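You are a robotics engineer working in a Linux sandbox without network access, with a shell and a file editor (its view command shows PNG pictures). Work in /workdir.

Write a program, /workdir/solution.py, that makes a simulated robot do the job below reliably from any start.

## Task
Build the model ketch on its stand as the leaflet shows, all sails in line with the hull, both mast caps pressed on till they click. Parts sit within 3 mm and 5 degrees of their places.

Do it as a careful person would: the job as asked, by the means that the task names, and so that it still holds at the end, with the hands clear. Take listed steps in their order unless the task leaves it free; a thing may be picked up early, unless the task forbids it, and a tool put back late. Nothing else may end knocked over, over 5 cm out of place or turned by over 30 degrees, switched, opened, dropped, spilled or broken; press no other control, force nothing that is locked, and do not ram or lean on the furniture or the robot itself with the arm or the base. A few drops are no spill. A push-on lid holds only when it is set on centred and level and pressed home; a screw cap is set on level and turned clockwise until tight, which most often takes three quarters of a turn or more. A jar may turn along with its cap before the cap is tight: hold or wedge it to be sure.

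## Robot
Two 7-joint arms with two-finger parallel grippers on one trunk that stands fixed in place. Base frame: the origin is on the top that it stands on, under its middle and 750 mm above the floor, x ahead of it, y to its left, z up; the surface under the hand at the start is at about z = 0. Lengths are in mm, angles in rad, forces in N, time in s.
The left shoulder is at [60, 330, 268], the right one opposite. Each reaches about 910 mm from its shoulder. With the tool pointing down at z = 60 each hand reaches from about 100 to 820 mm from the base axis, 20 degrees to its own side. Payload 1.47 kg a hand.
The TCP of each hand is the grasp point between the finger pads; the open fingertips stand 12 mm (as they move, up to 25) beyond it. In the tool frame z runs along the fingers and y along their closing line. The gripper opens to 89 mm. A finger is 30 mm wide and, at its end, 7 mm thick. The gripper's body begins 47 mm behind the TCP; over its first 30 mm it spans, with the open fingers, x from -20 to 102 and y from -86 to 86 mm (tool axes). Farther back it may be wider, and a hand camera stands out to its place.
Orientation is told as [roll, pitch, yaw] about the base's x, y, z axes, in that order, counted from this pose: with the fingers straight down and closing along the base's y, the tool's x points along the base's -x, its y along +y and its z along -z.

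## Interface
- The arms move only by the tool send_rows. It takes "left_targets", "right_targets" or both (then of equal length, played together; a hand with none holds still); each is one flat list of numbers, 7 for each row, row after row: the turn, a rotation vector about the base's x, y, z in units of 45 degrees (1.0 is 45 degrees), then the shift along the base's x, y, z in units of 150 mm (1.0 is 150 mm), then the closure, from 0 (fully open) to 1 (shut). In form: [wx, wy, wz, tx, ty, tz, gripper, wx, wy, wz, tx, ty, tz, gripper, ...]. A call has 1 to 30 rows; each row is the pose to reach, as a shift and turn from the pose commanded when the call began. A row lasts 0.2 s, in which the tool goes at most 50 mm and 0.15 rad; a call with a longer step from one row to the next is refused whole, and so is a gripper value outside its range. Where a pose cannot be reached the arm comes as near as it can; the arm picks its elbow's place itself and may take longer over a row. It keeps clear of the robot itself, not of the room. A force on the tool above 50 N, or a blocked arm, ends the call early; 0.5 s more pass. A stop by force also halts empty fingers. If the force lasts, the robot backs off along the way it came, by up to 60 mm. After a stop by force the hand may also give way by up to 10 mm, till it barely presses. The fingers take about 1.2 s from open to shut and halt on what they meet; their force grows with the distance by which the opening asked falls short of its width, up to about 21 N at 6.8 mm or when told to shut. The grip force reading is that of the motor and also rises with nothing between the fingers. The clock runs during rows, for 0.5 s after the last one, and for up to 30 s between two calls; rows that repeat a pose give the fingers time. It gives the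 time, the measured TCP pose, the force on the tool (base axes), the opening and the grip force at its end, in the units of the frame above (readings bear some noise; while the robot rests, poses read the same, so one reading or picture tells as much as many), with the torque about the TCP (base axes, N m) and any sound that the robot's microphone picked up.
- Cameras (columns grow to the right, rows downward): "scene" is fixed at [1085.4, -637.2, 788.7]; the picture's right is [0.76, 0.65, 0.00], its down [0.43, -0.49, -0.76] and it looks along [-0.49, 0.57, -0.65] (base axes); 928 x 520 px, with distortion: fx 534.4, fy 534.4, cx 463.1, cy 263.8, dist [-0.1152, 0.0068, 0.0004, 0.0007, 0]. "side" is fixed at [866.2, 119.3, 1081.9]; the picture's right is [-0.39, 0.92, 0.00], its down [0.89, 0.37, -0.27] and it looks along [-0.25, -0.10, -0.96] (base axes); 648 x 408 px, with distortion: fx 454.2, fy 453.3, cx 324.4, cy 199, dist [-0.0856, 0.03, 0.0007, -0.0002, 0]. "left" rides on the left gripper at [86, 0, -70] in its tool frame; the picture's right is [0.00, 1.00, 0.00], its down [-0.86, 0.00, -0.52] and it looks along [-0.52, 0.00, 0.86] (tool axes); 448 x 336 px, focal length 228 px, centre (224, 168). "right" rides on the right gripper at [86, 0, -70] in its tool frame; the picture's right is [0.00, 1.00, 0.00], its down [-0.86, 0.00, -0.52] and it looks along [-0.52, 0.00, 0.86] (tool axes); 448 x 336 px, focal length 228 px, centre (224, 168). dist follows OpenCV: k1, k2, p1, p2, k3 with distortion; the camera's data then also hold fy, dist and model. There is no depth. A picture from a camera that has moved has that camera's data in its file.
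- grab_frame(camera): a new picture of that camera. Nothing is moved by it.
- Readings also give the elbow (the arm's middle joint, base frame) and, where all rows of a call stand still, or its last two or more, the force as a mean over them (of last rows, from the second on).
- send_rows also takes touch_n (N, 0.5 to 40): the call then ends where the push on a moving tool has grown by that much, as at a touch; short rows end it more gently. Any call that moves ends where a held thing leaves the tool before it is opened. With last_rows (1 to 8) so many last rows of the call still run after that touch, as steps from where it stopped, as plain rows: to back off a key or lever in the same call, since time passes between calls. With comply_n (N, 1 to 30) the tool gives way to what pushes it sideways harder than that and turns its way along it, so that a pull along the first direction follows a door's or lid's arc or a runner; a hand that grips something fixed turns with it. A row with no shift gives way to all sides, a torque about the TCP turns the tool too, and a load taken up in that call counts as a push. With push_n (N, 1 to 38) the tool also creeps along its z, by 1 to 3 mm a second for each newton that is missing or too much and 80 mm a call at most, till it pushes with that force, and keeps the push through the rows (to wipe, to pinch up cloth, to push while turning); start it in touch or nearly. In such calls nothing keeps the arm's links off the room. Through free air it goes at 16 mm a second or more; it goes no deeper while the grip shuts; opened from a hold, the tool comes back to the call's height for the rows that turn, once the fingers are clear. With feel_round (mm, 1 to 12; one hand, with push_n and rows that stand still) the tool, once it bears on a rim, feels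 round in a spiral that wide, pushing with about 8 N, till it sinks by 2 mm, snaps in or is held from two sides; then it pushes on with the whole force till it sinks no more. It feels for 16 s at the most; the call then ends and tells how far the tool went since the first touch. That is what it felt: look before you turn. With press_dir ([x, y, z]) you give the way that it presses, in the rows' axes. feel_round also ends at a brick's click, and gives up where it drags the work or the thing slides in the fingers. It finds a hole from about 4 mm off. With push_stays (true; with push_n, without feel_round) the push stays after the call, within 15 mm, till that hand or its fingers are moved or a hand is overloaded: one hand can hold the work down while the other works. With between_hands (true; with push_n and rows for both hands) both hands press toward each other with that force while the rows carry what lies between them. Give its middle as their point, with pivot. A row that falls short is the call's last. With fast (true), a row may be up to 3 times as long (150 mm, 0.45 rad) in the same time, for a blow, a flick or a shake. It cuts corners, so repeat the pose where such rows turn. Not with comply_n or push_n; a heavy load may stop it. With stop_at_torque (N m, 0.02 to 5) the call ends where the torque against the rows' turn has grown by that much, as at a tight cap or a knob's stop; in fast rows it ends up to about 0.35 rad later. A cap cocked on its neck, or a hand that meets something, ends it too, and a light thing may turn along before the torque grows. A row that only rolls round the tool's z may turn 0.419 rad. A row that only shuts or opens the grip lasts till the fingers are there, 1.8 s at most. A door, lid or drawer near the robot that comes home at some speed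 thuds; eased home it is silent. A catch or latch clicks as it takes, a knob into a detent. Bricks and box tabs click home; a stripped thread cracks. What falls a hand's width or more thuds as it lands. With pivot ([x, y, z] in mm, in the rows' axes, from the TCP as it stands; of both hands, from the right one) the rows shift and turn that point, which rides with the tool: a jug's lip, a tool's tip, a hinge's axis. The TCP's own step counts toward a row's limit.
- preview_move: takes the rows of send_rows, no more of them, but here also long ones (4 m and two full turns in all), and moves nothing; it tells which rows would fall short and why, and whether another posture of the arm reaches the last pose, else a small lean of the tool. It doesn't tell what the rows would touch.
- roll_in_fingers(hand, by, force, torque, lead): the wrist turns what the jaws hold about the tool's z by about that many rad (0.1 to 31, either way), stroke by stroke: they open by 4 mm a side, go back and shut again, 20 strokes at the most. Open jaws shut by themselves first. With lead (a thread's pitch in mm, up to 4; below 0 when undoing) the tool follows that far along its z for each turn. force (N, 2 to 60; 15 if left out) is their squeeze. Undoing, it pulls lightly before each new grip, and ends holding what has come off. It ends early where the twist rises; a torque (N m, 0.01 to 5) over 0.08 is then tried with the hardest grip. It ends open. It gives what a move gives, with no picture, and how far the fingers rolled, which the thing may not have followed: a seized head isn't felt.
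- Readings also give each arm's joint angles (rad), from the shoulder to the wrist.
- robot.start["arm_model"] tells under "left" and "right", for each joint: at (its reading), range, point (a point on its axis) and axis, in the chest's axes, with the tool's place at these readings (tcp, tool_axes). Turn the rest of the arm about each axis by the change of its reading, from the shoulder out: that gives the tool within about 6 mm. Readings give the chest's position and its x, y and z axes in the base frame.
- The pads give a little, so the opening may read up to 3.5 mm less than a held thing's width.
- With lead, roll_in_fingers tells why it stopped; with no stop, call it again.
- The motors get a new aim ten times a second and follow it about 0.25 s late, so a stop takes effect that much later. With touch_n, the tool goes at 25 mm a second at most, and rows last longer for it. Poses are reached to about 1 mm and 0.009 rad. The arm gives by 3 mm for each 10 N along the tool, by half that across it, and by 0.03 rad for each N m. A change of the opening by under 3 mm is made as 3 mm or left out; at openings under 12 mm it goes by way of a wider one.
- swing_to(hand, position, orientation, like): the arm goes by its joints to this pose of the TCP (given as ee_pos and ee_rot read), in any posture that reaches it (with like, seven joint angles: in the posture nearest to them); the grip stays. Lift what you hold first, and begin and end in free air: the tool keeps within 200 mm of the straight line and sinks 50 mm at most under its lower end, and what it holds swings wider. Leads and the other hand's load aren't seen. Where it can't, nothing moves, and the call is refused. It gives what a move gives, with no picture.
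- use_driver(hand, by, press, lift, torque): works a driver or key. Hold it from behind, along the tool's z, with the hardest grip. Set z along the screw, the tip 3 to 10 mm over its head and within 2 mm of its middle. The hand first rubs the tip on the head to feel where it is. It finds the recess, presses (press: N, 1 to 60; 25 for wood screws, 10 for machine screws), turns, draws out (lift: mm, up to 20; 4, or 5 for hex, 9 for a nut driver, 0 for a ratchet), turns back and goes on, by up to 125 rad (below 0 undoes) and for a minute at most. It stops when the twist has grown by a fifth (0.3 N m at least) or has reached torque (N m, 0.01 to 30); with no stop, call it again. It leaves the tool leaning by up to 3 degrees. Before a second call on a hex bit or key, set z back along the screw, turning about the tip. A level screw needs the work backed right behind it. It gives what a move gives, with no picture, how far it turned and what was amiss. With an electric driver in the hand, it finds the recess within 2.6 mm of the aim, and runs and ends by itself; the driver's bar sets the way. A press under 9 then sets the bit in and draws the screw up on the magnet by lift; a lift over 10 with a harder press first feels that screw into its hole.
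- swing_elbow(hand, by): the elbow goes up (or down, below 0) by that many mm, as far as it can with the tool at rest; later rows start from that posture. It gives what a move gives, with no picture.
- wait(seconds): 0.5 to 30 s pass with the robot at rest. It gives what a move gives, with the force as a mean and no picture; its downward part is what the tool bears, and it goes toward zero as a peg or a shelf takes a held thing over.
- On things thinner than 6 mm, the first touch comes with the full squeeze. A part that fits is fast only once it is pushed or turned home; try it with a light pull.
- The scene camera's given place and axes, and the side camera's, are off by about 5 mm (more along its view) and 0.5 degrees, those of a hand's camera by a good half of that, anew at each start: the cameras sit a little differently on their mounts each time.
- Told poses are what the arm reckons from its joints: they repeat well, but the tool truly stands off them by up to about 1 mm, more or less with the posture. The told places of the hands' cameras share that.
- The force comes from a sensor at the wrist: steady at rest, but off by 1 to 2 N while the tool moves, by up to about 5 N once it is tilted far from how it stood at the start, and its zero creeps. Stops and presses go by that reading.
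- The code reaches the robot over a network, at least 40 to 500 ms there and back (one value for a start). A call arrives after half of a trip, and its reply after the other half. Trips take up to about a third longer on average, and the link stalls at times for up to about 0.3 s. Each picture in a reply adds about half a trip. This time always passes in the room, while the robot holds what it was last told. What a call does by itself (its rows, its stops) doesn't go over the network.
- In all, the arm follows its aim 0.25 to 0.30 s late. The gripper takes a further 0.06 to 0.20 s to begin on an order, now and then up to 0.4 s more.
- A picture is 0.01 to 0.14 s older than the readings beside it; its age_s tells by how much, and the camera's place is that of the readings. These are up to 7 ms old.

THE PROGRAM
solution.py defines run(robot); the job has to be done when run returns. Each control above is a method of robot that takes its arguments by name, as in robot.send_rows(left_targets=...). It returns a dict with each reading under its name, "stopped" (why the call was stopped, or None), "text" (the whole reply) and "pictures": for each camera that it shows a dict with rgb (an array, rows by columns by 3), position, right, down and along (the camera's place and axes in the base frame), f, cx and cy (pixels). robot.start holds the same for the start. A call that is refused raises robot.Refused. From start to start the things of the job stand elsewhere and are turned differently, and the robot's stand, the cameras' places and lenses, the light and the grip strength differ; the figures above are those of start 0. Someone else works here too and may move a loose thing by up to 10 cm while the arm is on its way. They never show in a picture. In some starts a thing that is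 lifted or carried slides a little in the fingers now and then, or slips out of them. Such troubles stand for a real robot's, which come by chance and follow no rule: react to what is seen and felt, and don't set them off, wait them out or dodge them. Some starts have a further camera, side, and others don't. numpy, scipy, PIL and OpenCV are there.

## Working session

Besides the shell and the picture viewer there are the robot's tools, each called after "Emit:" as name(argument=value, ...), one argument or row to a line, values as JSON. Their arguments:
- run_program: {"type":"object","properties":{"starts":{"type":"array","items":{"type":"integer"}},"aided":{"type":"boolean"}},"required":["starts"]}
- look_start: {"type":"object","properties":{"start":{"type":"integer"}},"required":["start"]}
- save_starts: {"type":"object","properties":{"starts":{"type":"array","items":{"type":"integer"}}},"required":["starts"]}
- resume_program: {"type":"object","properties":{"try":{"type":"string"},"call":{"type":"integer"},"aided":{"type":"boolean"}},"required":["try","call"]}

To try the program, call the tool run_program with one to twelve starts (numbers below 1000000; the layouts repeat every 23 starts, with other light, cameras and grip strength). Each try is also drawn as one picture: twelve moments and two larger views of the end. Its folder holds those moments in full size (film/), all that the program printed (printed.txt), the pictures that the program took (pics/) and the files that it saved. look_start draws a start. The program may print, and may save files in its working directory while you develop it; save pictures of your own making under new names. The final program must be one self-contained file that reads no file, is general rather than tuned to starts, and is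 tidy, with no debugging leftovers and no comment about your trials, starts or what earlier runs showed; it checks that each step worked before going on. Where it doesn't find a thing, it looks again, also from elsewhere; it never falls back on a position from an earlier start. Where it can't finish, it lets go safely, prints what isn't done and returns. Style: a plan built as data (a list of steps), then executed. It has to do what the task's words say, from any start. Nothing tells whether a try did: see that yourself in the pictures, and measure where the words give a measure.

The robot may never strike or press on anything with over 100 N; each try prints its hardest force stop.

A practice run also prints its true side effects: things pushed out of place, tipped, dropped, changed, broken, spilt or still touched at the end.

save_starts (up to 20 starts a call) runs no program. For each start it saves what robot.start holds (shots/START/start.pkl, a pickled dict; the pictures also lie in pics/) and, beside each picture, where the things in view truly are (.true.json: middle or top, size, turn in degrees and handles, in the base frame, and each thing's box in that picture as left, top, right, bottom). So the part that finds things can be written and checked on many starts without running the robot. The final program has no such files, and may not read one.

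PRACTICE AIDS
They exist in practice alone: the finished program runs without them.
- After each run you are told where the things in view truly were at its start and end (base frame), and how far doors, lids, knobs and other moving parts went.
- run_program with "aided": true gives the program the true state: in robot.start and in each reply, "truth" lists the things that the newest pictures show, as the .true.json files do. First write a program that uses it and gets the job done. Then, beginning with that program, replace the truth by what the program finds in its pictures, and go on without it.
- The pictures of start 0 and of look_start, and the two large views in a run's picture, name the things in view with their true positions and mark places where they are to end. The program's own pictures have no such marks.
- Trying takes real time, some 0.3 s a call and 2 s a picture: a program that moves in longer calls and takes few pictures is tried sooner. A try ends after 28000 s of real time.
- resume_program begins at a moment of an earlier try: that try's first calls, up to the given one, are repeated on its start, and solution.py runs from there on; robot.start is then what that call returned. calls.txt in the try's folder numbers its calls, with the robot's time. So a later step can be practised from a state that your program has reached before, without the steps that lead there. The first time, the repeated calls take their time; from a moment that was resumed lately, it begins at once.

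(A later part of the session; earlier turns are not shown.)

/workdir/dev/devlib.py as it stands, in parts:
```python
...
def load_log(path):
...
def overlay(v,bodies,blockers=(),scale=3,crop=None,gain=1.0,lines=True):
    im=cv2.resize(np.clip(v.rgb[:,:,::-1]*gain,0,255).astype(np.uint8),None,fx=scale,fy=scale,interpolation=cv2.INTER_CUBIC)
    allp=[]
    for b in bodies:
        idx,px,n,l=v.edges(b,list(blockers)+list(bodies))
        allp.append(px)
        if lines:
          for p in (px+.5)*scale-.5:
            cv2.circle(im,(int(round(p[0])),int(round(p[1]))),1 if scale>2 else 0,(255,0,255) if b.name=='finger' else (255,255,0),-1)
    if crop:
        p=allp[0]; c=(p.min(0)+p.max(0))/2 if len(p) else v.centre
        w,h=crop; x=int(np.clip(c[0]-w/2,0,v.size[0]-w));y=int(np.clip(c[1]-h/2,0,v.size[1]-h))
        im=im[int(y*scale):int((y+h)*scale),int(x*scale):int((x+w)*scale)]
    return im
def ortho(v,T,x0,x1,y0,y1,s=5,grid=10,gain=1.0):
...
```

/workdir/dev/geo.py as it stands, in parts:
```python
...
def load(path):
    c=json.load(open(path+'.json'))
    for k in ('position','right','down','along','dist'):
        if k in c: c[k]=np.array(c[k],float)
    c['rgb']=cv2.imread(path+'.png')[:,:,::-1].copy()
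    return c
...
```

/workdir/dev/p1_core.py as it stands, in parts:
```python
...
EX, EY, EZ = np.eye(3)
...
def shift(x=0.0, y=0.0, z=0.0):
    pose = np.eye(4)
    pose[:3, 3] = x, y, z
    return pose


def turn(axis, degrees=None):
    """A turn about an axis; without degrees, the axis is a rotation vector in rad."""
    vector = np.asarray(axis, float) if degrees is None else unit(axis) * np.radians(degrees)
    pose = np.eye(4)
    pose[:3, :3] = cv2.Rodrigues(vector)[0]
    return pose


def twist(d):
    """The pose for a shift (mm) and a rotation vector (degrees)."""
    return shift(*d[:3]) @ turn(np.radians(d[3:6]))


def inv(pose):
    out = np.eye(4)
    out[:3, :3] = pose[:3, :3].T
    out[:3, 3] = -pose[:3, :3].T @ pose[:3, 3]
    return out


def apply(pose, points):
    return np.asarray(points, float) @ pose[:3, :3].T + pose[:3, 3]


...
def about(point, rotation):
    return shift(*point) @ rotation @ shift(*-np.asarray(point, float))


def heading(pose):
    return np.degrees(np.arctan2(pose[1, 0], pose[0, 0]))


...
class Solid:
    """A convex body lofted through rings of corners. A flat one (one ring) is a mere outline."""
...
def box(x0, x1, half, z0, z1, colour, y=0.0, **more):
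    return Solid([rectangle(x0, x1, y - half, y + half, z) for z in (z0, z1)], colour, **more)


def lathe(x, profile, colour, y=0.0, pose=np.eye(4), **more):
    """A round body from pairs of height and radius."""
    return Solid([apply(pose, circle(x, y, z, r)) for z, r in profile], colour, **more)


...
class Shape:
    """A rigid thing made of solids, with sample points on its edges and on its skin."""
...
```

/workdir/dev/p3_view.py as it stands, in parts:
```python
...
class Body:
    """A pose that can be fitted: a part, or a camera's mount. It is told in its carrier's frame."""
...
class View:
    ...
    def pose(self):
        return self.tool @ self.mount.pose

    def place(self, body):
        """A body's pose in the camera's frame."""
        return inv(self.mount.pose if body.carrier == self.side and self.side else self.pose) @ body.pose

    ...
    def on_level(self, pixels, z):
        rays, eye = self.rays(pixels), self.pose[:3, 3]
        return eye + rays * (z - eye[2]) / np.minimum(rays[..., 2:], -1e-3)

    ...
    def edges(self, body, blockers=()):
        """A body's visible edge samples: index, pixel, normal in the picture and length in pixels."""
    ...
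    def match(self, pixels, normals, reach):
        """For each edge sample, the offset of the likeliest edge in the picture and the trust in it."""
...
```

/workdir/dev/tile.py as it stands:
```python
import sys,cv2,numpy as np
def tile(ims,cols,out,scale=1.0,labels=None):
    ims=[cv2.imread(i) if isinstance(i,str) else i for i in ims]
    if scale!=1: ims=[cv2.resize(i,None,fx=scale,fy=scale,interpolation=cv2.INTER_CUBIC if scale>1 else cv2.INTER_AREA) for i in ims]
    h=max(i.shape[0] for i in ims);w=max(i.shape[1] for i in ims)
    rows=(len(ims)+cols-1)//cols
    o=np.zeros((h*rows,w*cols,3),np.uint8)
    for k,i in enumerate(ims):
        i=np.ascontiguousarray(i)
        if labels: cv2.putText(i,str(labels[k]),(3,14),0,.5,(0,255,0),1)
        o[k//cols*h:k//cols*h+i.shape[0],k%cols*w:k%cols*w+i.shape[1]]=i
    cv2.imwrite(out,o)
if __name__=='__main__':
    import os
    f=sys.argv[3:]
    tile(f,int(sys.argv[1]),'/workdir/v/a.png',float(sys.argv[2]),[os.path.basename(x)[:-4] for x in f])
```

View /workdir/v/a.png

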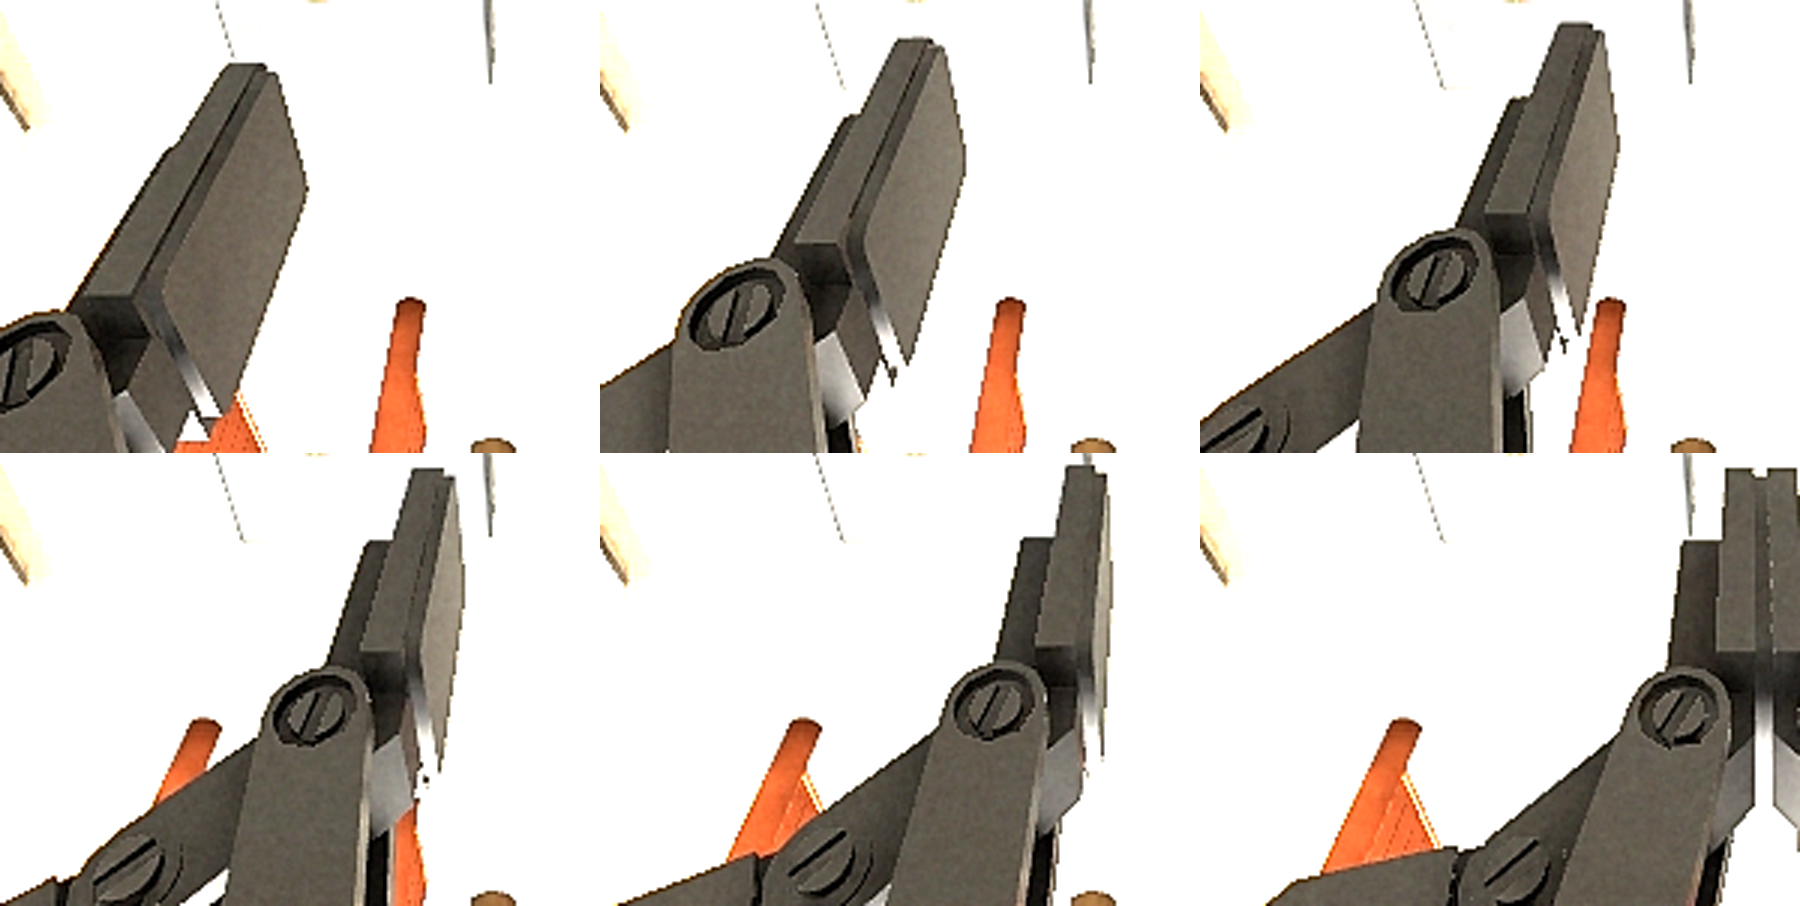

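```bash
cd /workdir/dev; cat > p4_fit.py <<'EOF'


def fingers_of(view):
    """The two fingers of the hand that carries a view's camera."""
    if view.side is None:
        return []
    return [Body(pose, FINGER, "finger", view.side) for pose in finger_poses(view.opening)]


def fit(terms, free, blockers=(), reaches=(6, 4, 3, 2, 2)):
    """Moves the free bodies till their edges lie on those in the pictures.

    terms: pairs of view and body. free: for each body, how far it may be off in shift (mm) and
    turn (degrees), in its carrier's axes. Gives the spread that is left for each body.
    """
    bodies = list(free)
    first = [b.pose.copy() for b in bodies]
    pivots = [apply(b.pose, b.shape.middle if b.shape else np.zeros(3)) for b in bodies]
    spread = np.concatenate([free[b] for b in bodies]).astype(float).clip(1e-3)
    change = np.zeros(len(spread))

    def set_pose(k, d):
        bodies[k].pose = about(pivots[k], twist(d)) @ first[k]

    for reach in reaches:
        found = []
        for view, body in terms:
            hiding = [] if body.name == "finger" else [*blockers, *fingers_of(view)]
            index, pixels, normals, lengths = view.edges(body, hiding)
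            if len(index):
                offset, trust = view.match(pixels, normals, reach)
                found.append((view, body, body.shape.points[index], pixels + normals * offset[:, None], normals,
                              trust * np.minimum(lengths, 4)))

        def miss(view, body, points, targets, normals, _):
            return ((view.pixels(apply(view.place(body), points)) - targets) * normals).sum(1)

        for _ in range(2):
            hessian, slope = np.diag(spread ** -2), change / spread ** 2
            for term in found:
                misses = miss(*term)
                jacobian = np.zeros((len(misses), len(change)))
                for k, body in enumerate(bodies):
                    if body is term[1] or body is term[0].mount:
                        for j in range(6):
                            set_pose(k, change[6 * k:6 * k + 6] + 0.01 * np.eye(6)[j])
                            jacobian[:, 6 * k + j] = (miss(*term) - misses) / 0.01
                        set_pose(k, change[6 * k:6 * k + 6])
                weights = 0.5 * term[5] / (1 + (misses / (0.33 * reach)) ** 2) ** 2
                hessian += jacobian.T @ (jacobian * weights[:, None])
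                slope = slope + jacobian.T @ (weights * misses)
            change -= np.linalg.solve(hessian, slope)
            for k in range(len(bodies)):
                set_pose(k, change[6 * k:6 * k + 6])
    left = np.sqrt(np.diag(np.linalg.inv(hessian)))
    return {body: left[6 * k:6 * k + 6] for k, body in enumerate(bodies)}
EOF
cat > p2_parts.py <<'EOF'
def finger_tip(opening):
    """How far the fingertips stand beyond the TCP."""
    return np.sqrt(55.0 ** 2 - (opening / 2 - 8.9) ** 2) - 30.0


def finger_poses(opening):
    return [turn(EZ, a) @ shift(0, opening / 2, finger_tip(opening)) for a in (0, 180)]


def mk_finger(d):
    return Shape(box(-d['w'],d['w'],(d['t']-d['p'])/2,d['l'],d['z'],None,(d['t']+d['p'])/2),
        box(-d['pw'],d['pw'],(d['p']-d['y0'])/2,d['l']+1,d['pz'],None,(d['p']+d['y0'])/2),
        box(-d['rw'],d['rw'],(d['rt']-d['t'])/2,-45,d['rz'],None,(d['rt']+d['t'])/2),
        Solid([[(x,y,z) for y,z in ((6,-45),(14,-40),(40,-60),(50,-100),(0,-100))] for x in (-19,19)],drawn=False))
FD=dict(w=16,t=7,p=2,l=-37,z=0,pw=15,y0=0,pz=-1,rw=9,rt=13,rz=-13)
FINGER=mk_finger(FD)
EOF
cat > meas.py <<'EOF'
from devlib import *
def fitdims(terms,free,dims,blockers=(),reaches=(6,4,3,2,2,1.5),dsig=2.0,verbose=True):
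    """dims: list of (builder, dict, [free keys], [bodies])"""
    bodies=list(free); first=[b.pose.copy() for b in bodies]
    piv=[apply(b.pose,b.shape.middle if b.shape else np.zeros(3)) for b in bodies]
    keys=[(i,k) for i,(_,d,ks,_) in enumerate(dims) for k in ks]
    d0=np.array([dims[i][1][k] for i,k in keys],float)
    nb=6*len(bodies)
    spread=np.r_[np.concatenate([free[b] for b in bodies]+[[]]),np.full(len(keys),dsig)].astype(float).clip(1e-3)
    ch=np.zeros(len(spread))
    def sp(k,d): bodies[k].pose=about(piv[k],twist(d))@first[k]
    def setd():
        for (i,k),v in zip(keys,d0+ch[nb:]): dims[i][1][k]=float(v)
        for mk,d,ks,bs in dims:
            s=mk(d)
            for b in bs: b.shape=s
    setd()
    for reach in reaches:
        dc=[dims[i][0]({**dims[i][1],k:dims[i][1][k]+.01}).corners for i,k in keys]
        H=np.diag(spread**-2);g=ch/spread**2;tot=[]
        for v,b in terms:
            idx,px,n,l=v.edges(b,[] if b.name=='finger' else [*blockers,*fingers_of(v)])
            if not len(idx): continue
            off,tr=v.match(px,n,reach); tg=px+n*off[:,None]
            def miss(P): return ((v.pixels(apply(v.place(b),P))-tg)*n).sum(1)
            P=b.shape.points[idx]; r=miss(P); J=np.zeros((len(r),len(ch)))
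            for k,bb in enumerate(bodies):
                if bb is b or bb is v.mount:
                    for j in range(6):
                        sp(k,ch[6*k:6*k+6]+.01*np.eye(6)[j]); J[:,6*k+j]=(miss(P)-r)/.01
                    sp(k,ch[6*k:6*k+6])
            for j,(i,k) in enumerate(keys):
                if any(b is x for x in dims[i][3]):
                    e=b.shape.ends[idx];s=b.shape.share[idx]
                    J[:,nb+j]=(miss(dc[j][e[:,0]]*(1-s)+dc[j][e[:,1]]*s)-r)/.01
            w=.5*tr*np.minimum(l,4)/(1+(r/(.4*reach))**2)**2
            H+=J.T@(J*w[:,None]);g=g+J.T@(w*r);tot.append(np.abs(r[tr>.5]))
        ch-=np.linalg.solve(H,g)
        for k in range(len(bodies)): sp(k,ch[6*k:6*k+6])
        setd()
    sd=np.sqrt(np.diag(np.linalg.inv(H)))
    if verbose:
        print('median miss',np.median(np.concatenate(tot)).round(2))
        for k,b in enumerate(bodies): print(' ',b.name or 'mount',b.pose[:3,3],'head %.2f'%heading(b.pose),'ch',ch[6*k:6*k+6])
        print('  '+', '.join('%s=%.2f%s'%(k,dims[i][1][k],'?' if sd[nb+j]>.3 else '') for j,(i,k) in enumerate(keys)))
def mk_stand(d):
    s=[box(-d['L'],d['L'],d['W'],0,d['H'],'slate')]
    for x in (d['a'],d['b']):
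        s+=[lathe(x,[(d['H'],d['r0']),(d['h1'],d['r1'])],'brass'),lathe(x,[(d['h1'],d['r2']),(d['h2'],d['r2']),(d['h3'],d['r3'])],'brass')]
    return Shape(*s)
SD=dict(L=102,W=38,H=13,a=-50,b=50,r0=9,h1=26,r1=7,r2=3.5,h2=35,h3=38,r3=1.5)
EOF
cat > m1.py <<'EOF'
from meas import *
L,V,M=load_log('../runs/006_start7/log.pkl')
st=Body(shift(485,-55,11)@turn(EZ,90),mk_stand(SD),'stand')
idx=[i for i,e in enumerate(L) if e['tag']=='stand']
terms=[(V[i],st) for i in idx]
ms=[3,3,3,.5,.5,.5]
fitdims(terms,{st:[10,10,.01,.01,.01,2],M['left']:ms,M['right']:ms},[(mk_stand,SD,['L','W','H'],[st])],reaches=(14,12,10,8,6,4,3))
fitdims(terms,{st:[10,10,.01,.01,.01,2],M['left']:ms,M['right']:ms},[(mk_stand,SD,list(SD),[st])],reaches=(6,4,4,3,3,2,2))
ims=[overlay(V[i],[st],fingers_of(V[i]),2,(300,200),1.3) for i in (1,4,7,29,32,35)]
for i in (8,11,40):
    ims.append(overlay(V[i],fingers_of(V[i]),(),2,(300,200),2))
tile(ims,3,'../v/a.png')
EOF
python3 m1.py
```

```text
median miss 1.16
  stand [490.28 -60.04  11.  ] head 90.21 ch [ 5.28 -5.04  0.   -0.01 -0.    0.21]
  mount [ 81.8   -8.29 -73.5 ] head 88.79 ch [-3.55 -8.51 -3.62 -1.98  2.01 -1.19]
  mount [ 75.19  -4.58 -85.56] head 89.72 ch [-11.5   -4.49 -14.34  -1.02   4.42  -0.27]
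  L=102.97, W=35.04, H=13.28
median miss 0.73
  stand [490.2  -62.12  11.  ] head 89.84 ch [-0.07 -2.08  0.    0.    0.   -0.38]
  mount [ 79.37  -6.06 -75.87] head 89.31 ch [-2.43  2.23 -2.37  0.57  0.91  0.49]
  mount [ 75.49  -4.72 -84.92] head 90.35 ch [ 0.3  -0.14  0.64 -0.11 -0.3   0.63]
  L=103.92?, W=35.02, H=13.32, a=-47.94, b=51.47, r0=8.35, h1=27.10, r1=6.33, r2=2.63, h2=36.83?, h3=37.97?, r3=1.85
```

View /workdir/v/a.png

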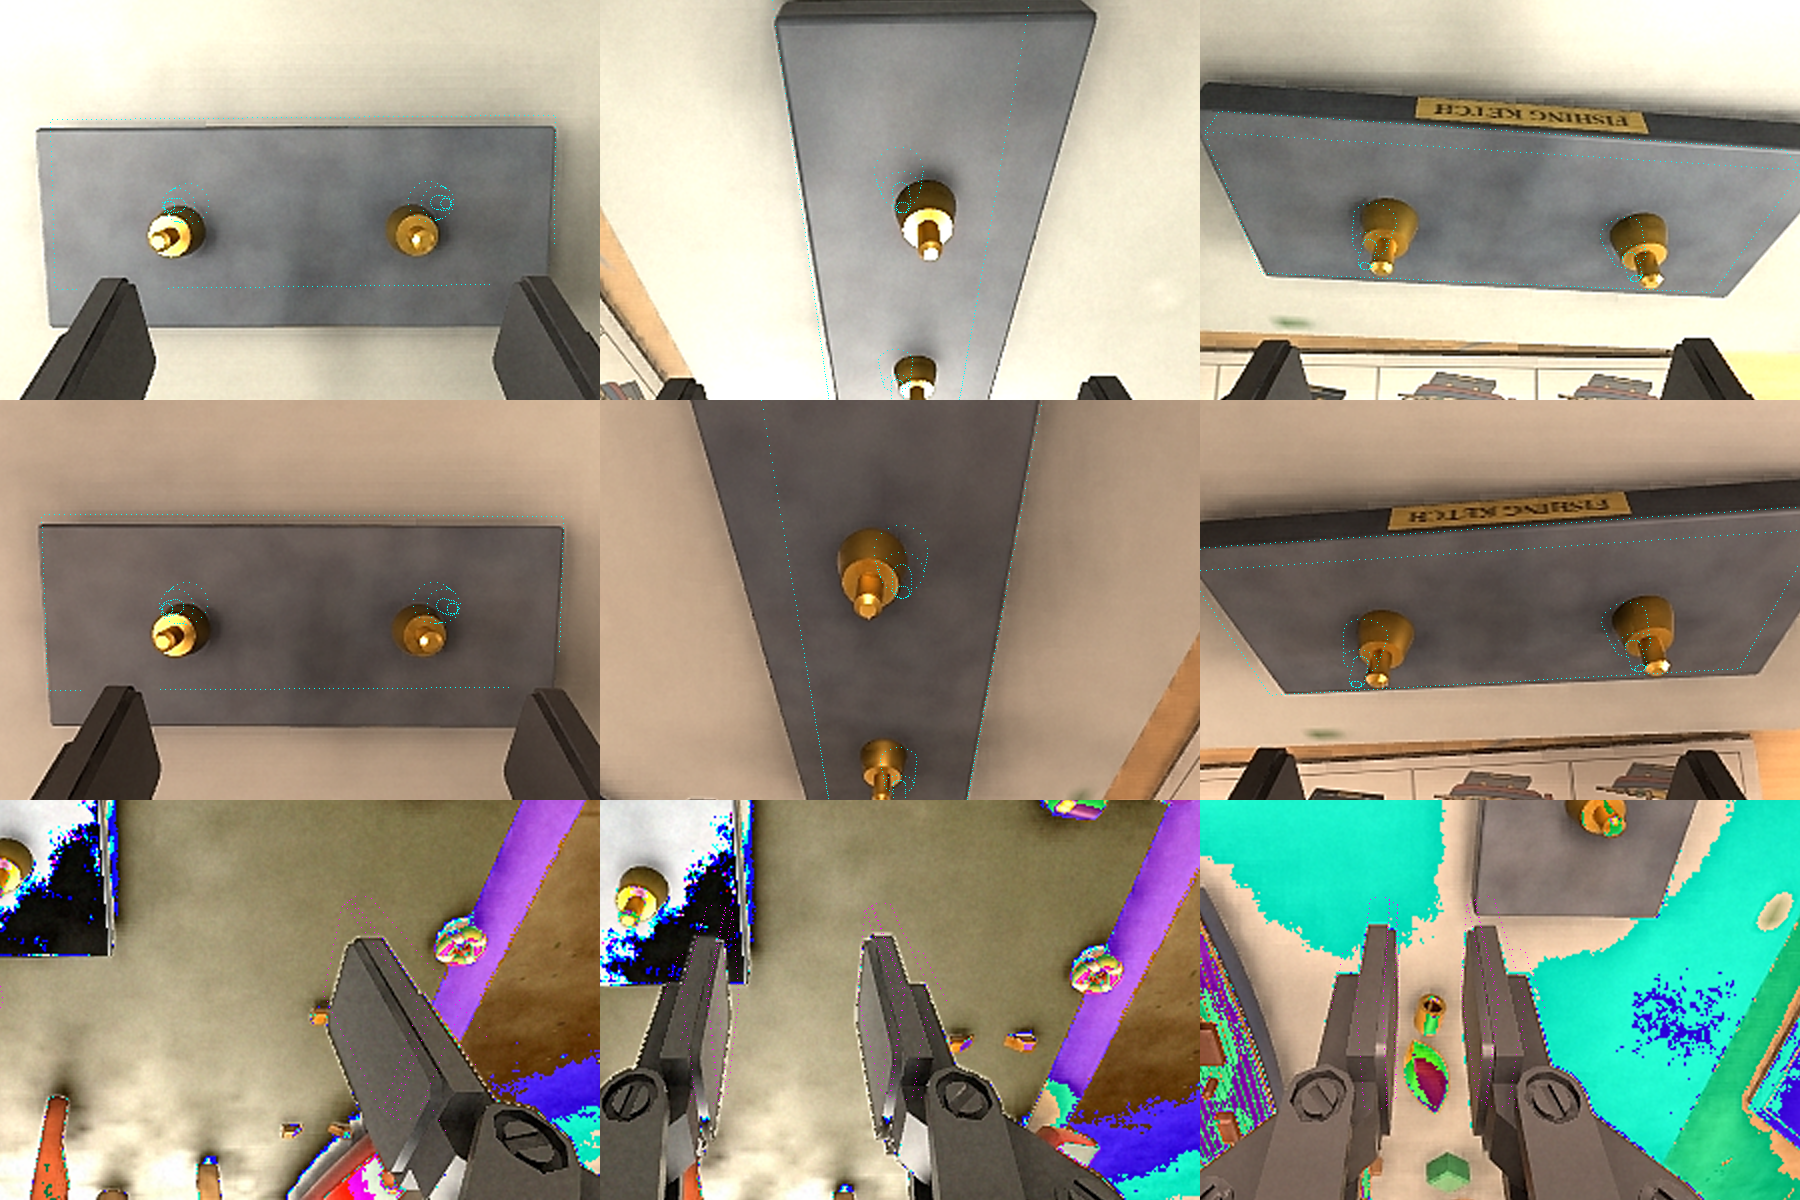

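```bash
cd /workdir/dev; sed -i 's/v.rgb\[:,:,::-1\]\*gain/v.rgb[:,:,::-1]*float(gain)/g' devlib.py; cat > m1.py <<'EOF'
from meas import *
L,V,M=load_log('../runs/006_start7/log.pkl')
SD.update(L=105,W=40,H=12)
st=Body(shift(500,-50,11)@turn(EZ,90),mk_stand(SD),'stand')
idx=[i for i,e in enumerate(L) if e['tag']=='stand']
terms=[(V[i],st) for i in idx]
ms=[3,3,3,.5,.5,.5]
fitdims(terms,{st:[10,10,.01,.01,.01,2]},[(mk_stand,SD,['L','W'],[st])],reaches=(14,12,10,8))
fitdims(terms,{st:[10,10,.01,.01,.01,2],M['left']:ms,M['right']:ms},[(mk_stand,SD,list(SD),[st])],reaches=(8,6,6,4,4,3,3,2,2))
fitdims(terms,{st:[10,10,.01,.01,.01,2],M['left']:ms,M['right']:ms},[(mk_stand,SD,list(SD),[st])],reaches=(3,3,2,2,2,2))
ft=[];dims=[]
for i,e in enumerate(L):
    if e['tag']=='fing': ft+=[(V[i],f) for f in fingers_of(V[i])]
fd=(mk_finger,FD,list(FD),[b for _,b in ft])
fitdims(ft,{},[fd],reaches=(4,3,3,2,2))
ims=[overlay(V[i],[st],fingers_of(V[i]),2,(230,150),1.1) for i in (4,29,35)]
for k in (0,6,20):
    ims.append(overlay(ft[k][0],[ft[k][1],ft[k+1][1]],(),2,(230,150),1.8))
tile(ims,3,'../v/a.png')
pickle.dump({s:M[s].pose for s in M},open('mount7.pkl','wb'))
EOF
python3 m1.py
```

```text
median miss 2.91
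  stand [499.24 -52.85  11.07] head 89.99 ch [-0.76 -2.85  0.07 -0.   -0.   -0.01]
  L=104.01, W=39.90
median miss 0.5
  stand [499.24 -55.73  11.08] head 89.89 ch [-0.   -2.88  0.   -0.01 -0.   -0.11]
  mount [ 88.73   1.02 -78.96] head 90.17 ch [ 3.38  0.79 -9.09  0.99  1.23  0.23]
  mount [ 91.74  -1.67 -80.5 ] head 90.40 ch [ 5.05 -1.58 -9.28 -0.11 -0.16  0.44]
  L=106.61?, W=42.32, H=16.05, a=-52.54, b=52.81, r0=7.85, h1=25.94, r1=6.01, r2=3.39, h2=35.14?, h3=38.99?, r3=1.02
median miss 0.5
  stand [499.51 -55.76  11.08] head 89.79 ch [ 0.26 -0.03  0.   -0.01 -0.   -0.09]
  mount [ 91.48   0.06 -80.92] head 90.12 ch [ 2.75 -0.96 -1.96 -0.23 -0.41 -0.05]
  mount [ 93.39  -1.45 -83.51] head 90.49 ch [ 1.65  0.22 -3.    0.01 -0.01  0.09]
  L=108.49?, W=43.04, H=16.15, a=-54.16, b=53.04, r0=7.57, h1=26.77, r1=5.77, r2=3.66, h2=35.23?, h3=39.51?, r3=0.98
median miss 1.18
  w=16.49, t=6.93, p=1.91, l=-36.92, z=-1.83?, pw=14.56, y0=0.24, pz=-2.76?, rw=8.92, rt=12.86, rz=-12.45?
```

View /workdir/v/a.png

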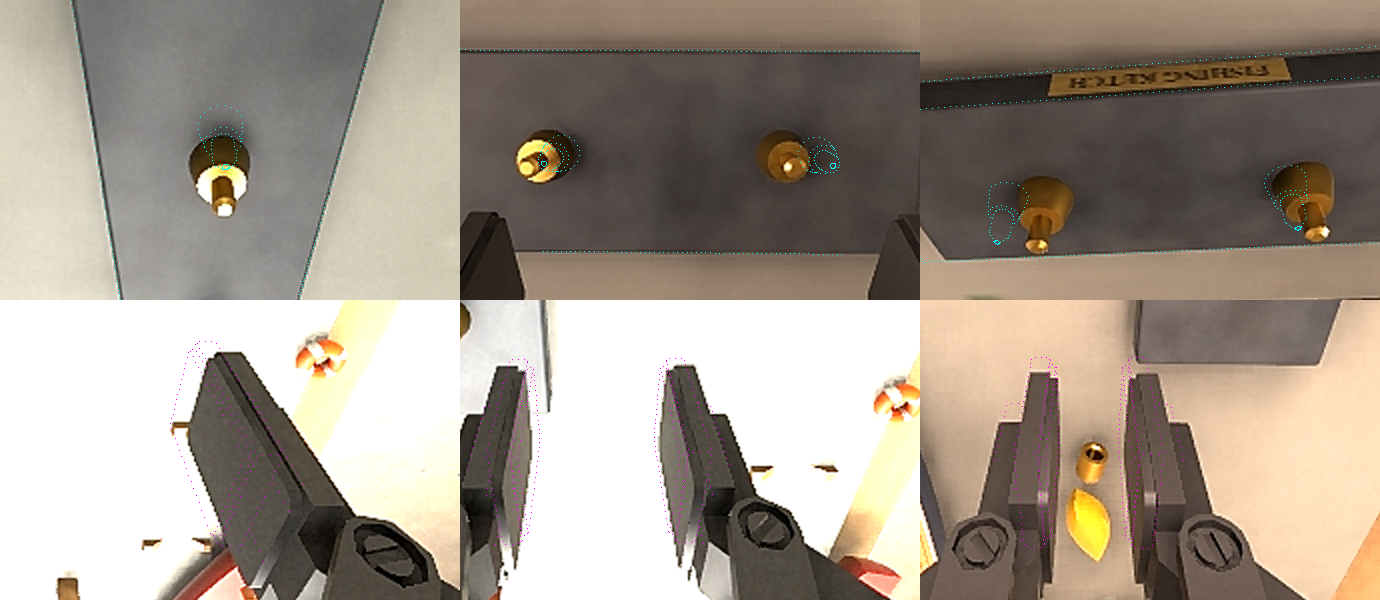

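```bash
cd /workdir/dev; cat > m1.py <<'EOF'
from meas import *
L,V,M=load_log('../runs/006_start7/log.pkl')
ms=[3,3,3,.3,.3,.3]
ft=[]
for i,e in enumerate(L):
    if e['tag']=='fing': ft+=[(V[i],f) for f in fingers_of(V[i])]
fitdims(ft,{M['left']:ms,M['right']:ms},[],reaches=(10,8,6,4,3,2,2))
ims=[ortho(V[i],shift(500,-50,z)@turn(EZ,90),-125,125,-50,50,3) for i,z in ((1,25),(29,25),(7,25),(34,25))]
for k in (0,20):
    ims.append(overlay(ft[k][0],[ft[k][1],ft[k+1][1]],(),2,(330,150),1.5))
tile(ims,2,'../v/a.png')
EOF
python3 m1.py
```

```text
median miss 1.05
  mount [ 84.01   4.1  -69.62] head 91.76 ch [-1.33  3.87  0.26  1.17 -0.18  1.81]
  mount [ 85.82   1.51 -70.83] head 90.51 ch [-0.87  1.59  0.4   1.23  0.12  0.55]
  
```

View /workdir/v/a.png

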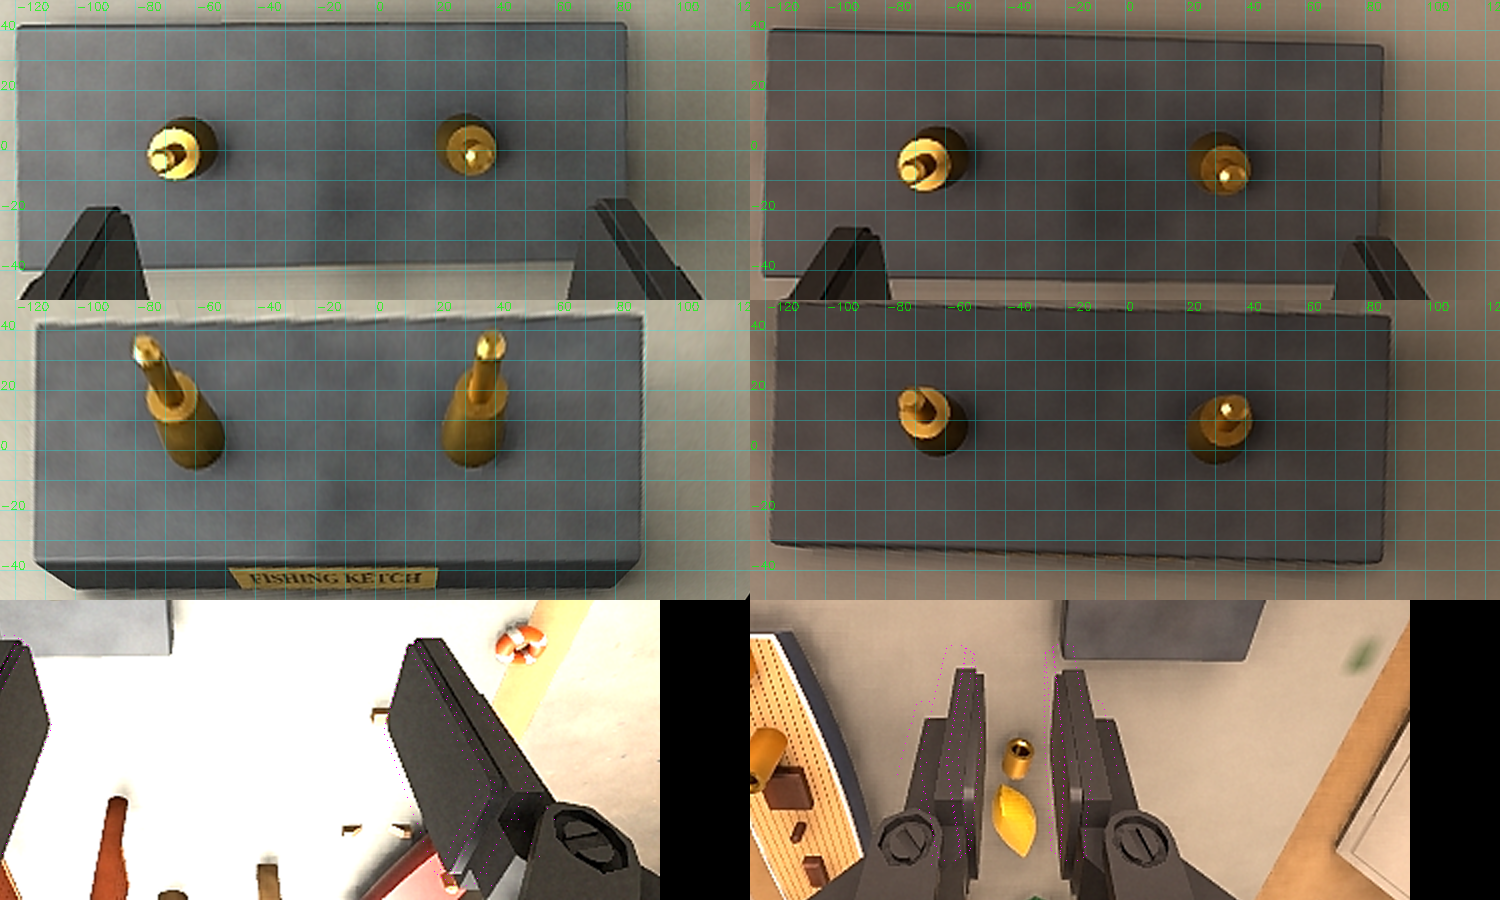

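```bash
cd /workdir/dev; cat > m1.py <<'EOF'
from meas import *
L,V,M=load_log('../runs/006_start7/log.pkl')
SD.update(L=100,W=40,H=14,a=-46,b=46,r0=10,r1=8,h1=28,r2=3.5,h2=39,h3=42,r3=1.5)
st=Body(shift(500,-65,11)@turn(EZ,90),mk_stand(SD),'stand')
idx=[i for i,e in enumerate(L) if e['tag']=='stand']
terms=[(V[i],st) for i in idx]
ms=[3,3,3,.5,.5,.5]
fitdims(terms,{st:[2,2,.01,.01,.01,2],M['left']:ms,M['right']:ms},[],reaches=(10,8,6,4))
fitdims(terms,{st:[10,10,.01,.01,.01,2],M['left']:ms,M['right']:ms},[(mk_stand,SD,list(SD),[st])],reaches=(4,4,3,3,2,2))
fitdims(terms,{st:[10,10,.01,.01,.01,2],M['left']:ms,M['right']:ms},[(mk_stand,SD,list(SD),[st])],reaches=(3,3,2,2,2,2))
pickle.dump({s:M[s].pose for s in M},open('mount7.pkl','wb'))
ims=[overlay(V[i],[st],fingers_of(V[i]),2,(230,150),1.1) for i in (4,29,35)]
def tri(obs):
    A=np.zeros((3,3));b=np.zeros(3)
for i,e in enumerate(L):
    if e['tag']=='fing':
        v=V[i]
        # dark mask top row of each finger
        g=v.rgb.astype(float).mean(2)
        ims.append(ortho(v,v.tool@shift(16,0,0)@turn(EY,90)@turn(EZ,90),-60,60,-32,8,3.8,gain=1.6)) if i in (8,10,12,13,36,38,39,40,41) else 0
tile(ims[:3],3,'../v/b.png');tile(ims[3:],3,'../v/c.png')
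a=cv2.imread('../v/b.png');b=cv2.imread('../v/c.png');w=min(a.shape[1],b.shape[1]);cv2.imwrite('../v/a.png',np.vstack([a[:,:w],b[:,:w]]))
EOF
python3 m1.py
```

```text
median miss 0.97
  stand [498.76 -64.79  11.03] head 90.10 ch [-1.23  0.21  0.03 -0.    0.01  0.1 ]
  mount [ 83.93   1.36 -68.02] head 90.06 ch [-1.42  1.14  1.85  0.98  0.97  0.12]
  mount [ 87.16  -2.09 -68.98] head 90.14 ch [ 0.48 -2.01  2.24 -0.23 -0.42  0.18]
  
median miss 0.45
  stand [499.59 -65.27  11.04] head 90.39 ch [ 0.83 -0.48  0.   -0.01  0.    0.29]
  mount [ 91.92  -2.57 -76.45] head 89.30 ch [ 7.99 -3.93 -8.43 -0.51 -1.03 -0.77]
  mount [ 91.41  -2.51 -80.04] head 89.95 ch [  4.25  -0.41 -11.06  -0.04   0.08  -0.19]
  L=105.42, W=41.96, H=17.25, a=-48.25, b=47.68, r0=10.09, h1=30.37, r1=8.13, r2=3.50, h2=41.57, h3=43.64, r3=2.00
median miss 0.38
  stand [499.81 -65.47  11.04] head 90.37 ch [ 0.21 -0.2   0.   -0.01  0.   -0.02]
  mount [ 93.31  -2.94 -78.17] head 89.28 ch [ 1.39 -0.37 -1.72 -0.07 -0.13 -0.02]
  mount [ 92.31  -2.5  -82.09] head 89.96 ch [ 0.9   0.01 -2.05 -0.03  0.02  0.02]
  L=106.64, W=42.40, H=17.48, a=-48.61, b=48.20, r0=10.19, h1=30.78, r1=8.21, r2=3.57, h2=42.02, h3=43.72?, r3=1.91?
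```

View /workdir/v/a.png

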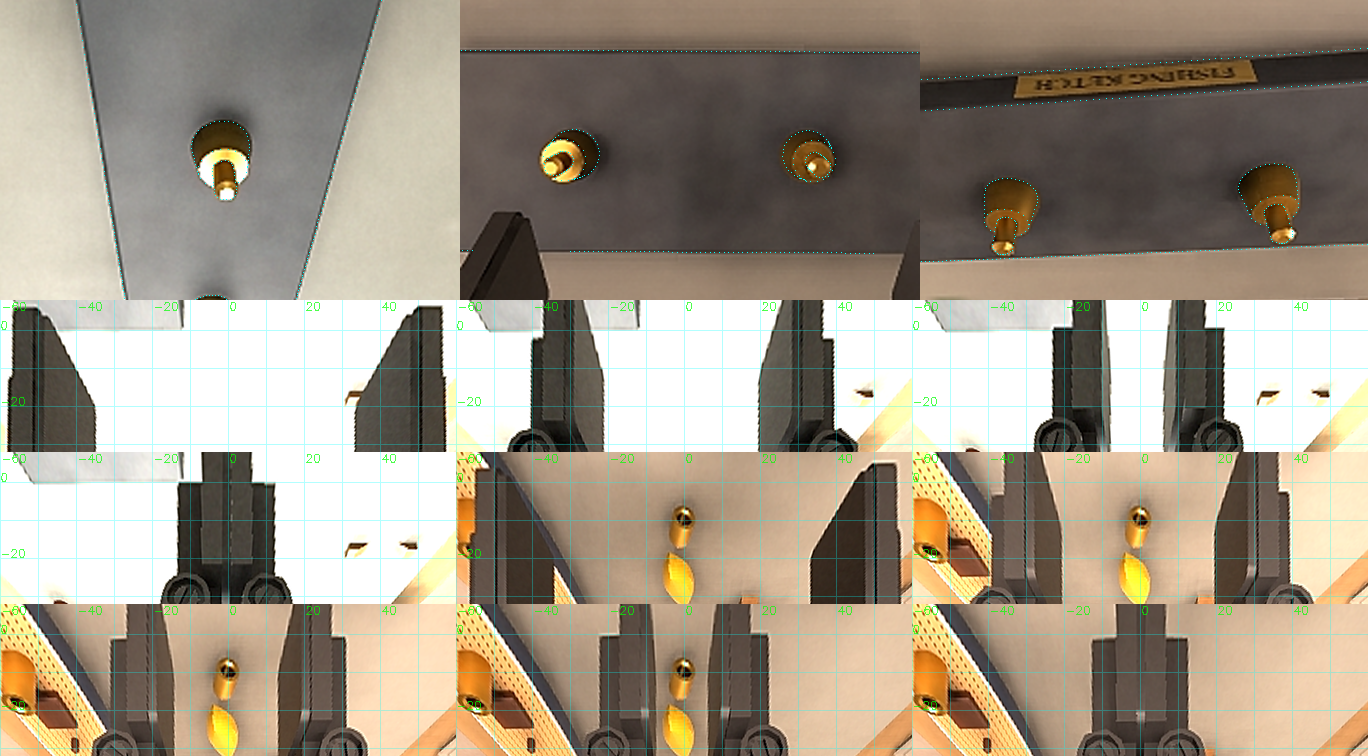

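```bash
cd /workdir/dev; cat > m1.py <<'EOF'
from meas import *
L,V,M=load_log('../runs/006_start7/log.pkl')
for i,uv in ((23,(111/1.05,92/1.05)),(20,((1025-940)/1.05,(478-353)/1.05)),(47,(172,222)),(53,(256,200)),(54,(317,116)),(55,(393,39)),(49,(183,290))):
    print(i,V[i].on_level(np.array([uv]),11))
SD.update(L=100,W=40,H=16,a=-45.5,b=45.5,r0=9.6,r1=7.7,h1=29,r2=3.4,h2=39.5,h3=41.5,r3=1.9)
st=Body(shift(500,-65,11)@turn(EZ,90),mk_stand(SD),'stand')
idx=[i for i,e in enumerate(L) if e['tag'] in('stand','fing')]+[22,23,15,43,50,55]
terms=[(V[i],st) for i in idx]
ms=[3,3,3,.5,.5,.5]
fitdims(terms,{st:[2,2,.01,.01,.01,2],M['left']:ms,M['right']:ms},[],reaches=(10,8,6,4))
fitdims(terms,{st:[10,10,.01,.01,.01,2],M['left']:ms,M['right']:ms},[(mk_stand,SD,[k for k in SD if k not in 'LW'],[st])],reaches=(4,4,3,3,2,2))
fitdims(terms,{st:[10,10,2,.01,.01,2],M['left']:ms,M['right']:ms},[(mk_stand,SD,list(SD),[st])],reaches=(3,3,2,2,2,2))
for i in idx:
    b=Body(st.pose.copy(),st.shape); fit([(V[i],b)],{b:[2,2,2,.1,.1,.3]},reaches=(4,3,2)); print(i,L[i]['tag'],L[i]['side'][0],b.pose[:3,3]-st.pose[:3,3],round(heading(b.pose),2),end=' | ' if i%2==0 else '\n')
EOF
python3 m1.py
```

```text
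23 [[ 376.94 -465.47   11.  ]]
20 [[ 381.02 -467.85   11.  ]]
47 [[716.62 371.14  11.  ]]
53 [[376.18 370.41  11.  ]]
54 [[381.41 372.77  11.  ]]
55 [[380.72 373.73  11.  ]]
49 [[718.14 371.1   11.  ]]
median miss 0.67
  stand [498.66 -64.9   11.04] head 89.95 ch [-1.33  0.11  0.04 -0.02  0.01 -0.05]
  mount [ 86.75  -1.37 -67.  ] head 89.89 ch [ 1.41 -1.6   2.87  0.44 -0.1  -0.06]
  mount [ 86.29  -1.28 -70.82] head 90.32 ch [-0.4  -1.2   0.41 -0.11 -0.29  0.36]
  
median miss 0.43
  stand [498.75 -65.29  11.04] head 90.02 ch [ 0.09 -0.39  0.   -0.   -0.    0.06]
  mount [ 86.8   -2.6  -68.05] head 89.69 ch [ 0.05 -1.23 -1.04 -0.23  0.   -0.2 ]
  mount [ 85.67  -1.23 -71.94] head 90.27 ch [-0.62  0.06 -1.12  0.04  0.11 -0.04]
  H=17.15, a=-44.96, b=45.56, r0=9.51, h1=30.06, r1=7.73, r2=3.32, h2=40.79, h3=42.17, r3=2.29
median miss 0.38
  stand [498.79 -65.08  13.82] head 89.94 ch [ 0.04  0.22  2.78 -0.   -0.   -0.07]
  mount [ 86.62  -2.35 -68.11] head 89.75 ch [-0.18  0.25 -0.06  0.02 -0.07  0.06]
  mount [ 85.34  -1.19 -72.1 ] head 90.38 ch [-0.33  0.03 -0.16 -0.    0.01  0.11]
  L=99.51, W=39.61, H=15.35, a=-45.02, b=45.24, r0=9.56, h1=27.88, r1=7.69, r2=3.34, h2=38.54, h3=40.01, r3=2.28
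0 stand r [ 1.01  0.27 -0.57] 90.09 | 1 stand r [ 0.43 -0.03  0.62] 90.0
2 stand r [ 0.44  0.53 -0.72] 90.11 | 3 stand r [-0.04  0.67  0.66] 90.03
4 stand r [0.2  0.11 0.42] 90.03 | 5 stand r [-0.11  0.16 -0.01] 90.07
6 stand r [-0.1   0.75 -0.02] 90.04 | 7 stand r [-0.47  0.3   0.33] 89.9
8 fing r [-0.14  0.04 -0.3 ] 89.99 | 9 fing r [-0.17  0.11 -0.37] 89.98
10 fing r [-0.09  0.03 -0.31] 89.99 | 11 fing r [-0.12  0.09 -0.31] 89.98
12 fing r [-0.16 -0.01 -0.41] 89.98 | 13 fing r [-0.23  0.02 -0.44] 89.98
28 stand l [ 0.07 -0.44 -0.61] 90.05 | 29 stand l [ 0.17 -0.53  0.69] 89.94
30 stand l [ 0.26 -0.12 -0.21] 90.11 | 31 stand l [-0.08 -0.14 -0.11] 89.9
32 stand l [-0.09 -0.36 -0.15] 89.9 | 33 stand l [0.09 0.09 0.25] 89.87
34 stand l [-0.68 -0.24 -0.22] 89.96 | 35 stand l [-0.44 -0.4  -0.18] 89.84
36 fing l [ 0.33 -0.46  0.6 ] 90.08 | 37 fing l [ 0.35 -0.45  0.48] 90.07
38 fing l [ 0.31 -0.44  0.44] 90.05 | 39 fing l [ 0.36 -0.47  0.5 ] 90.08
40 fing l [ 0.35 -0.41  0.49] 90.08 | 41 fing l [ 0.37 -0.46  0.53] 90.08
22 R r [-0.15 -0.04 -0.19] 89.91 | 23 R r [ 0.79  0.84 -2.27] 90.09
15 R r [0.03 1.09 0.18] 89.96
43 L l [-0.17 -1.66  0.28] 89.97
50 L l [ 0.28 -0.77  0.74] 89.94 | 55 L l [ 0.59 -1.33  0.67] 89.98
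```

```bash
cd /workdir/dev; cat >> meas.py <<'EOF'
SD.update(L=100,W=40,H=17,a=-45,b=45,r0=9.6,r1=7.7,h1=30,r2=3.4,h2=40.5,h3=42,r3=2.2)
def logs():
    out={}
    for n,path,pos in ((7,'../runs/006_start7/log.pkl',(499,-65)),(1,'../runs/005_start1/log.pkl',(549,-65))):
        L,V,M=load_log(path)
        f=f'mount{n}.pkl'
        if os.path.exists(f):
            for s,p in pickle.load(open(f,'rb')).items(): M[s].pose=p
        out[n]=(L,V,M)
    return out
EOF
rm mount7.pkl; cat > m2.py <<'EOF'
from meas import *
D=logs();ms=[3,3,3,.3,.3,.3]
L,V,M=D[7]
st=Body(shift(499,-65,11)@turn(EZ,90),mk_stand(SD),'stand')
idx=[i for i,e in enumerate(L) if e['tag'] in('stand',)]+[8,36,22,23,15,43,50,55]
fitdims([(V[i],st) for i in idx],{st:[2,2,.01,.01,.01,2],M['left']:ms,M['right']:ms},[],reaches=(10,8,6,4,3,2,2))
pickle.dump({s:M[s].pose for s in M},open('mount7.pkl','wb'))
ft=[]
for i,e in enumerate(L):
    if e['tag']=='fing':
        fs=fingers_of(V[i]); d=dict(FD,z=-3,pz=-4,l=-40,rz=-17)
        fitdims([(V[i],f) for f in fs],{},[(mk_finger,d,['z','pz','t','rz','y0','rt'],fs)],reaches=(8,6,4,3,2,2),verbose=False,dsig=4)
        print(e['side'],e['open'],'tip %.2f'%(finger_tip(e['open'])+d['z']),{k:round(d[k],1) for k in ['z','pz','t','rz','y0','rt']})
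T=shift(675,180,35)@turn(EZ,90)
ims=[ortho(V[i],T,-170,170,-34,34,4.5) for i in (46,49,48,47)]
tile(ims,1,'../v/a.png')
EOF
python3 m2.py
```

```text
median miss 0.47
  stand [498.71 -65.13  11.01] head 90.00 ch [-0.29 -0.12  0.01 -0.01 -0.    0.  ]
  mount [ 87.2   -2.31 -67.74] head 89.65 ch [ 1.86 -2.54  2.14  0.3  -0.19 -0.29]
  mount [ 86.38  -1.88 -71.66] head 90.31 ch [-0.31 -1.79 -0.43 -0.25 -0.28  0.36]
  
right 88.8 tip 10.00 {'z': -2.0, 'pz': -1.9, 't': 8.2, 'rz': -17.0, 'y0': 0.5, 'rt': 13.6}
right 70.7 tip 16.05 {'z': -2.2, 'pz': -2.6, 't': 7.6, 'rz': -12.8, 'y0': 0.3, 'rt': 13.7}
right 52.9 tip 20.13 {'z': -2.0, 'pz': -3.1, 't': 7.9, 'rz': -12.4, 'y0': -0.0, 'rt': 13.5}
right 35.9 tip 22.27 {'z': -2.0, 'pz': -2.8, 't': 7.7, 'rz': -12.5, 'y0': -0.1, 'rt': 13.5}
right 18.1 tip 22.88 {'z': -2.1, 'pz': -2.7, 't': 6.9, 'rz': -12.5, 'y0': -0.4, 'rt': 13.4}
right 0.0 tip 21.99 {'z': -2.3, 'pz': -2.8, 't': 6.4, 'rz': -12.5, 'y0': 0.7, 'rt': 12.6}
left 88.8 tip 8.32 {'z': -3.7, 'pz': -2.4, 't': 7.8, 'rz': -17.0, 'y0': -0.0, 'rt': 13.0}
left 70.7 tip 14.47 {'z': -3.7, 'pz': -2.5, 't': 7.1, 'rz': -13.9, 'y0': 0.0, 'rt': 13.2}
left 52.9 tip 18.37 {'z': -3.8, 'pz': -2.6, 't': 6.9, 'rz': -13.6, 'y0': -0.0, 'rt': 13.3}
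left 35.9 tip 20.42 {'z': -3.8, 'pz': -3.0, 't': 7.0, 'rz': -13.8, 'y0': -0.0, 'rt': 13.4}
left 18.1 tip 21.19 {'z': -3.8, 'pz': -4.5, 't': 6.9, 'rz': -13.7, 'y0': -0.2, 'rt': 13.5}
left 0.0 tip 20.25 {'z': -4.0, 'pz': -4.7, 't': 6.0, 'rz': -13.9, 'y0': -0.7, 'rt': 12.8}
```

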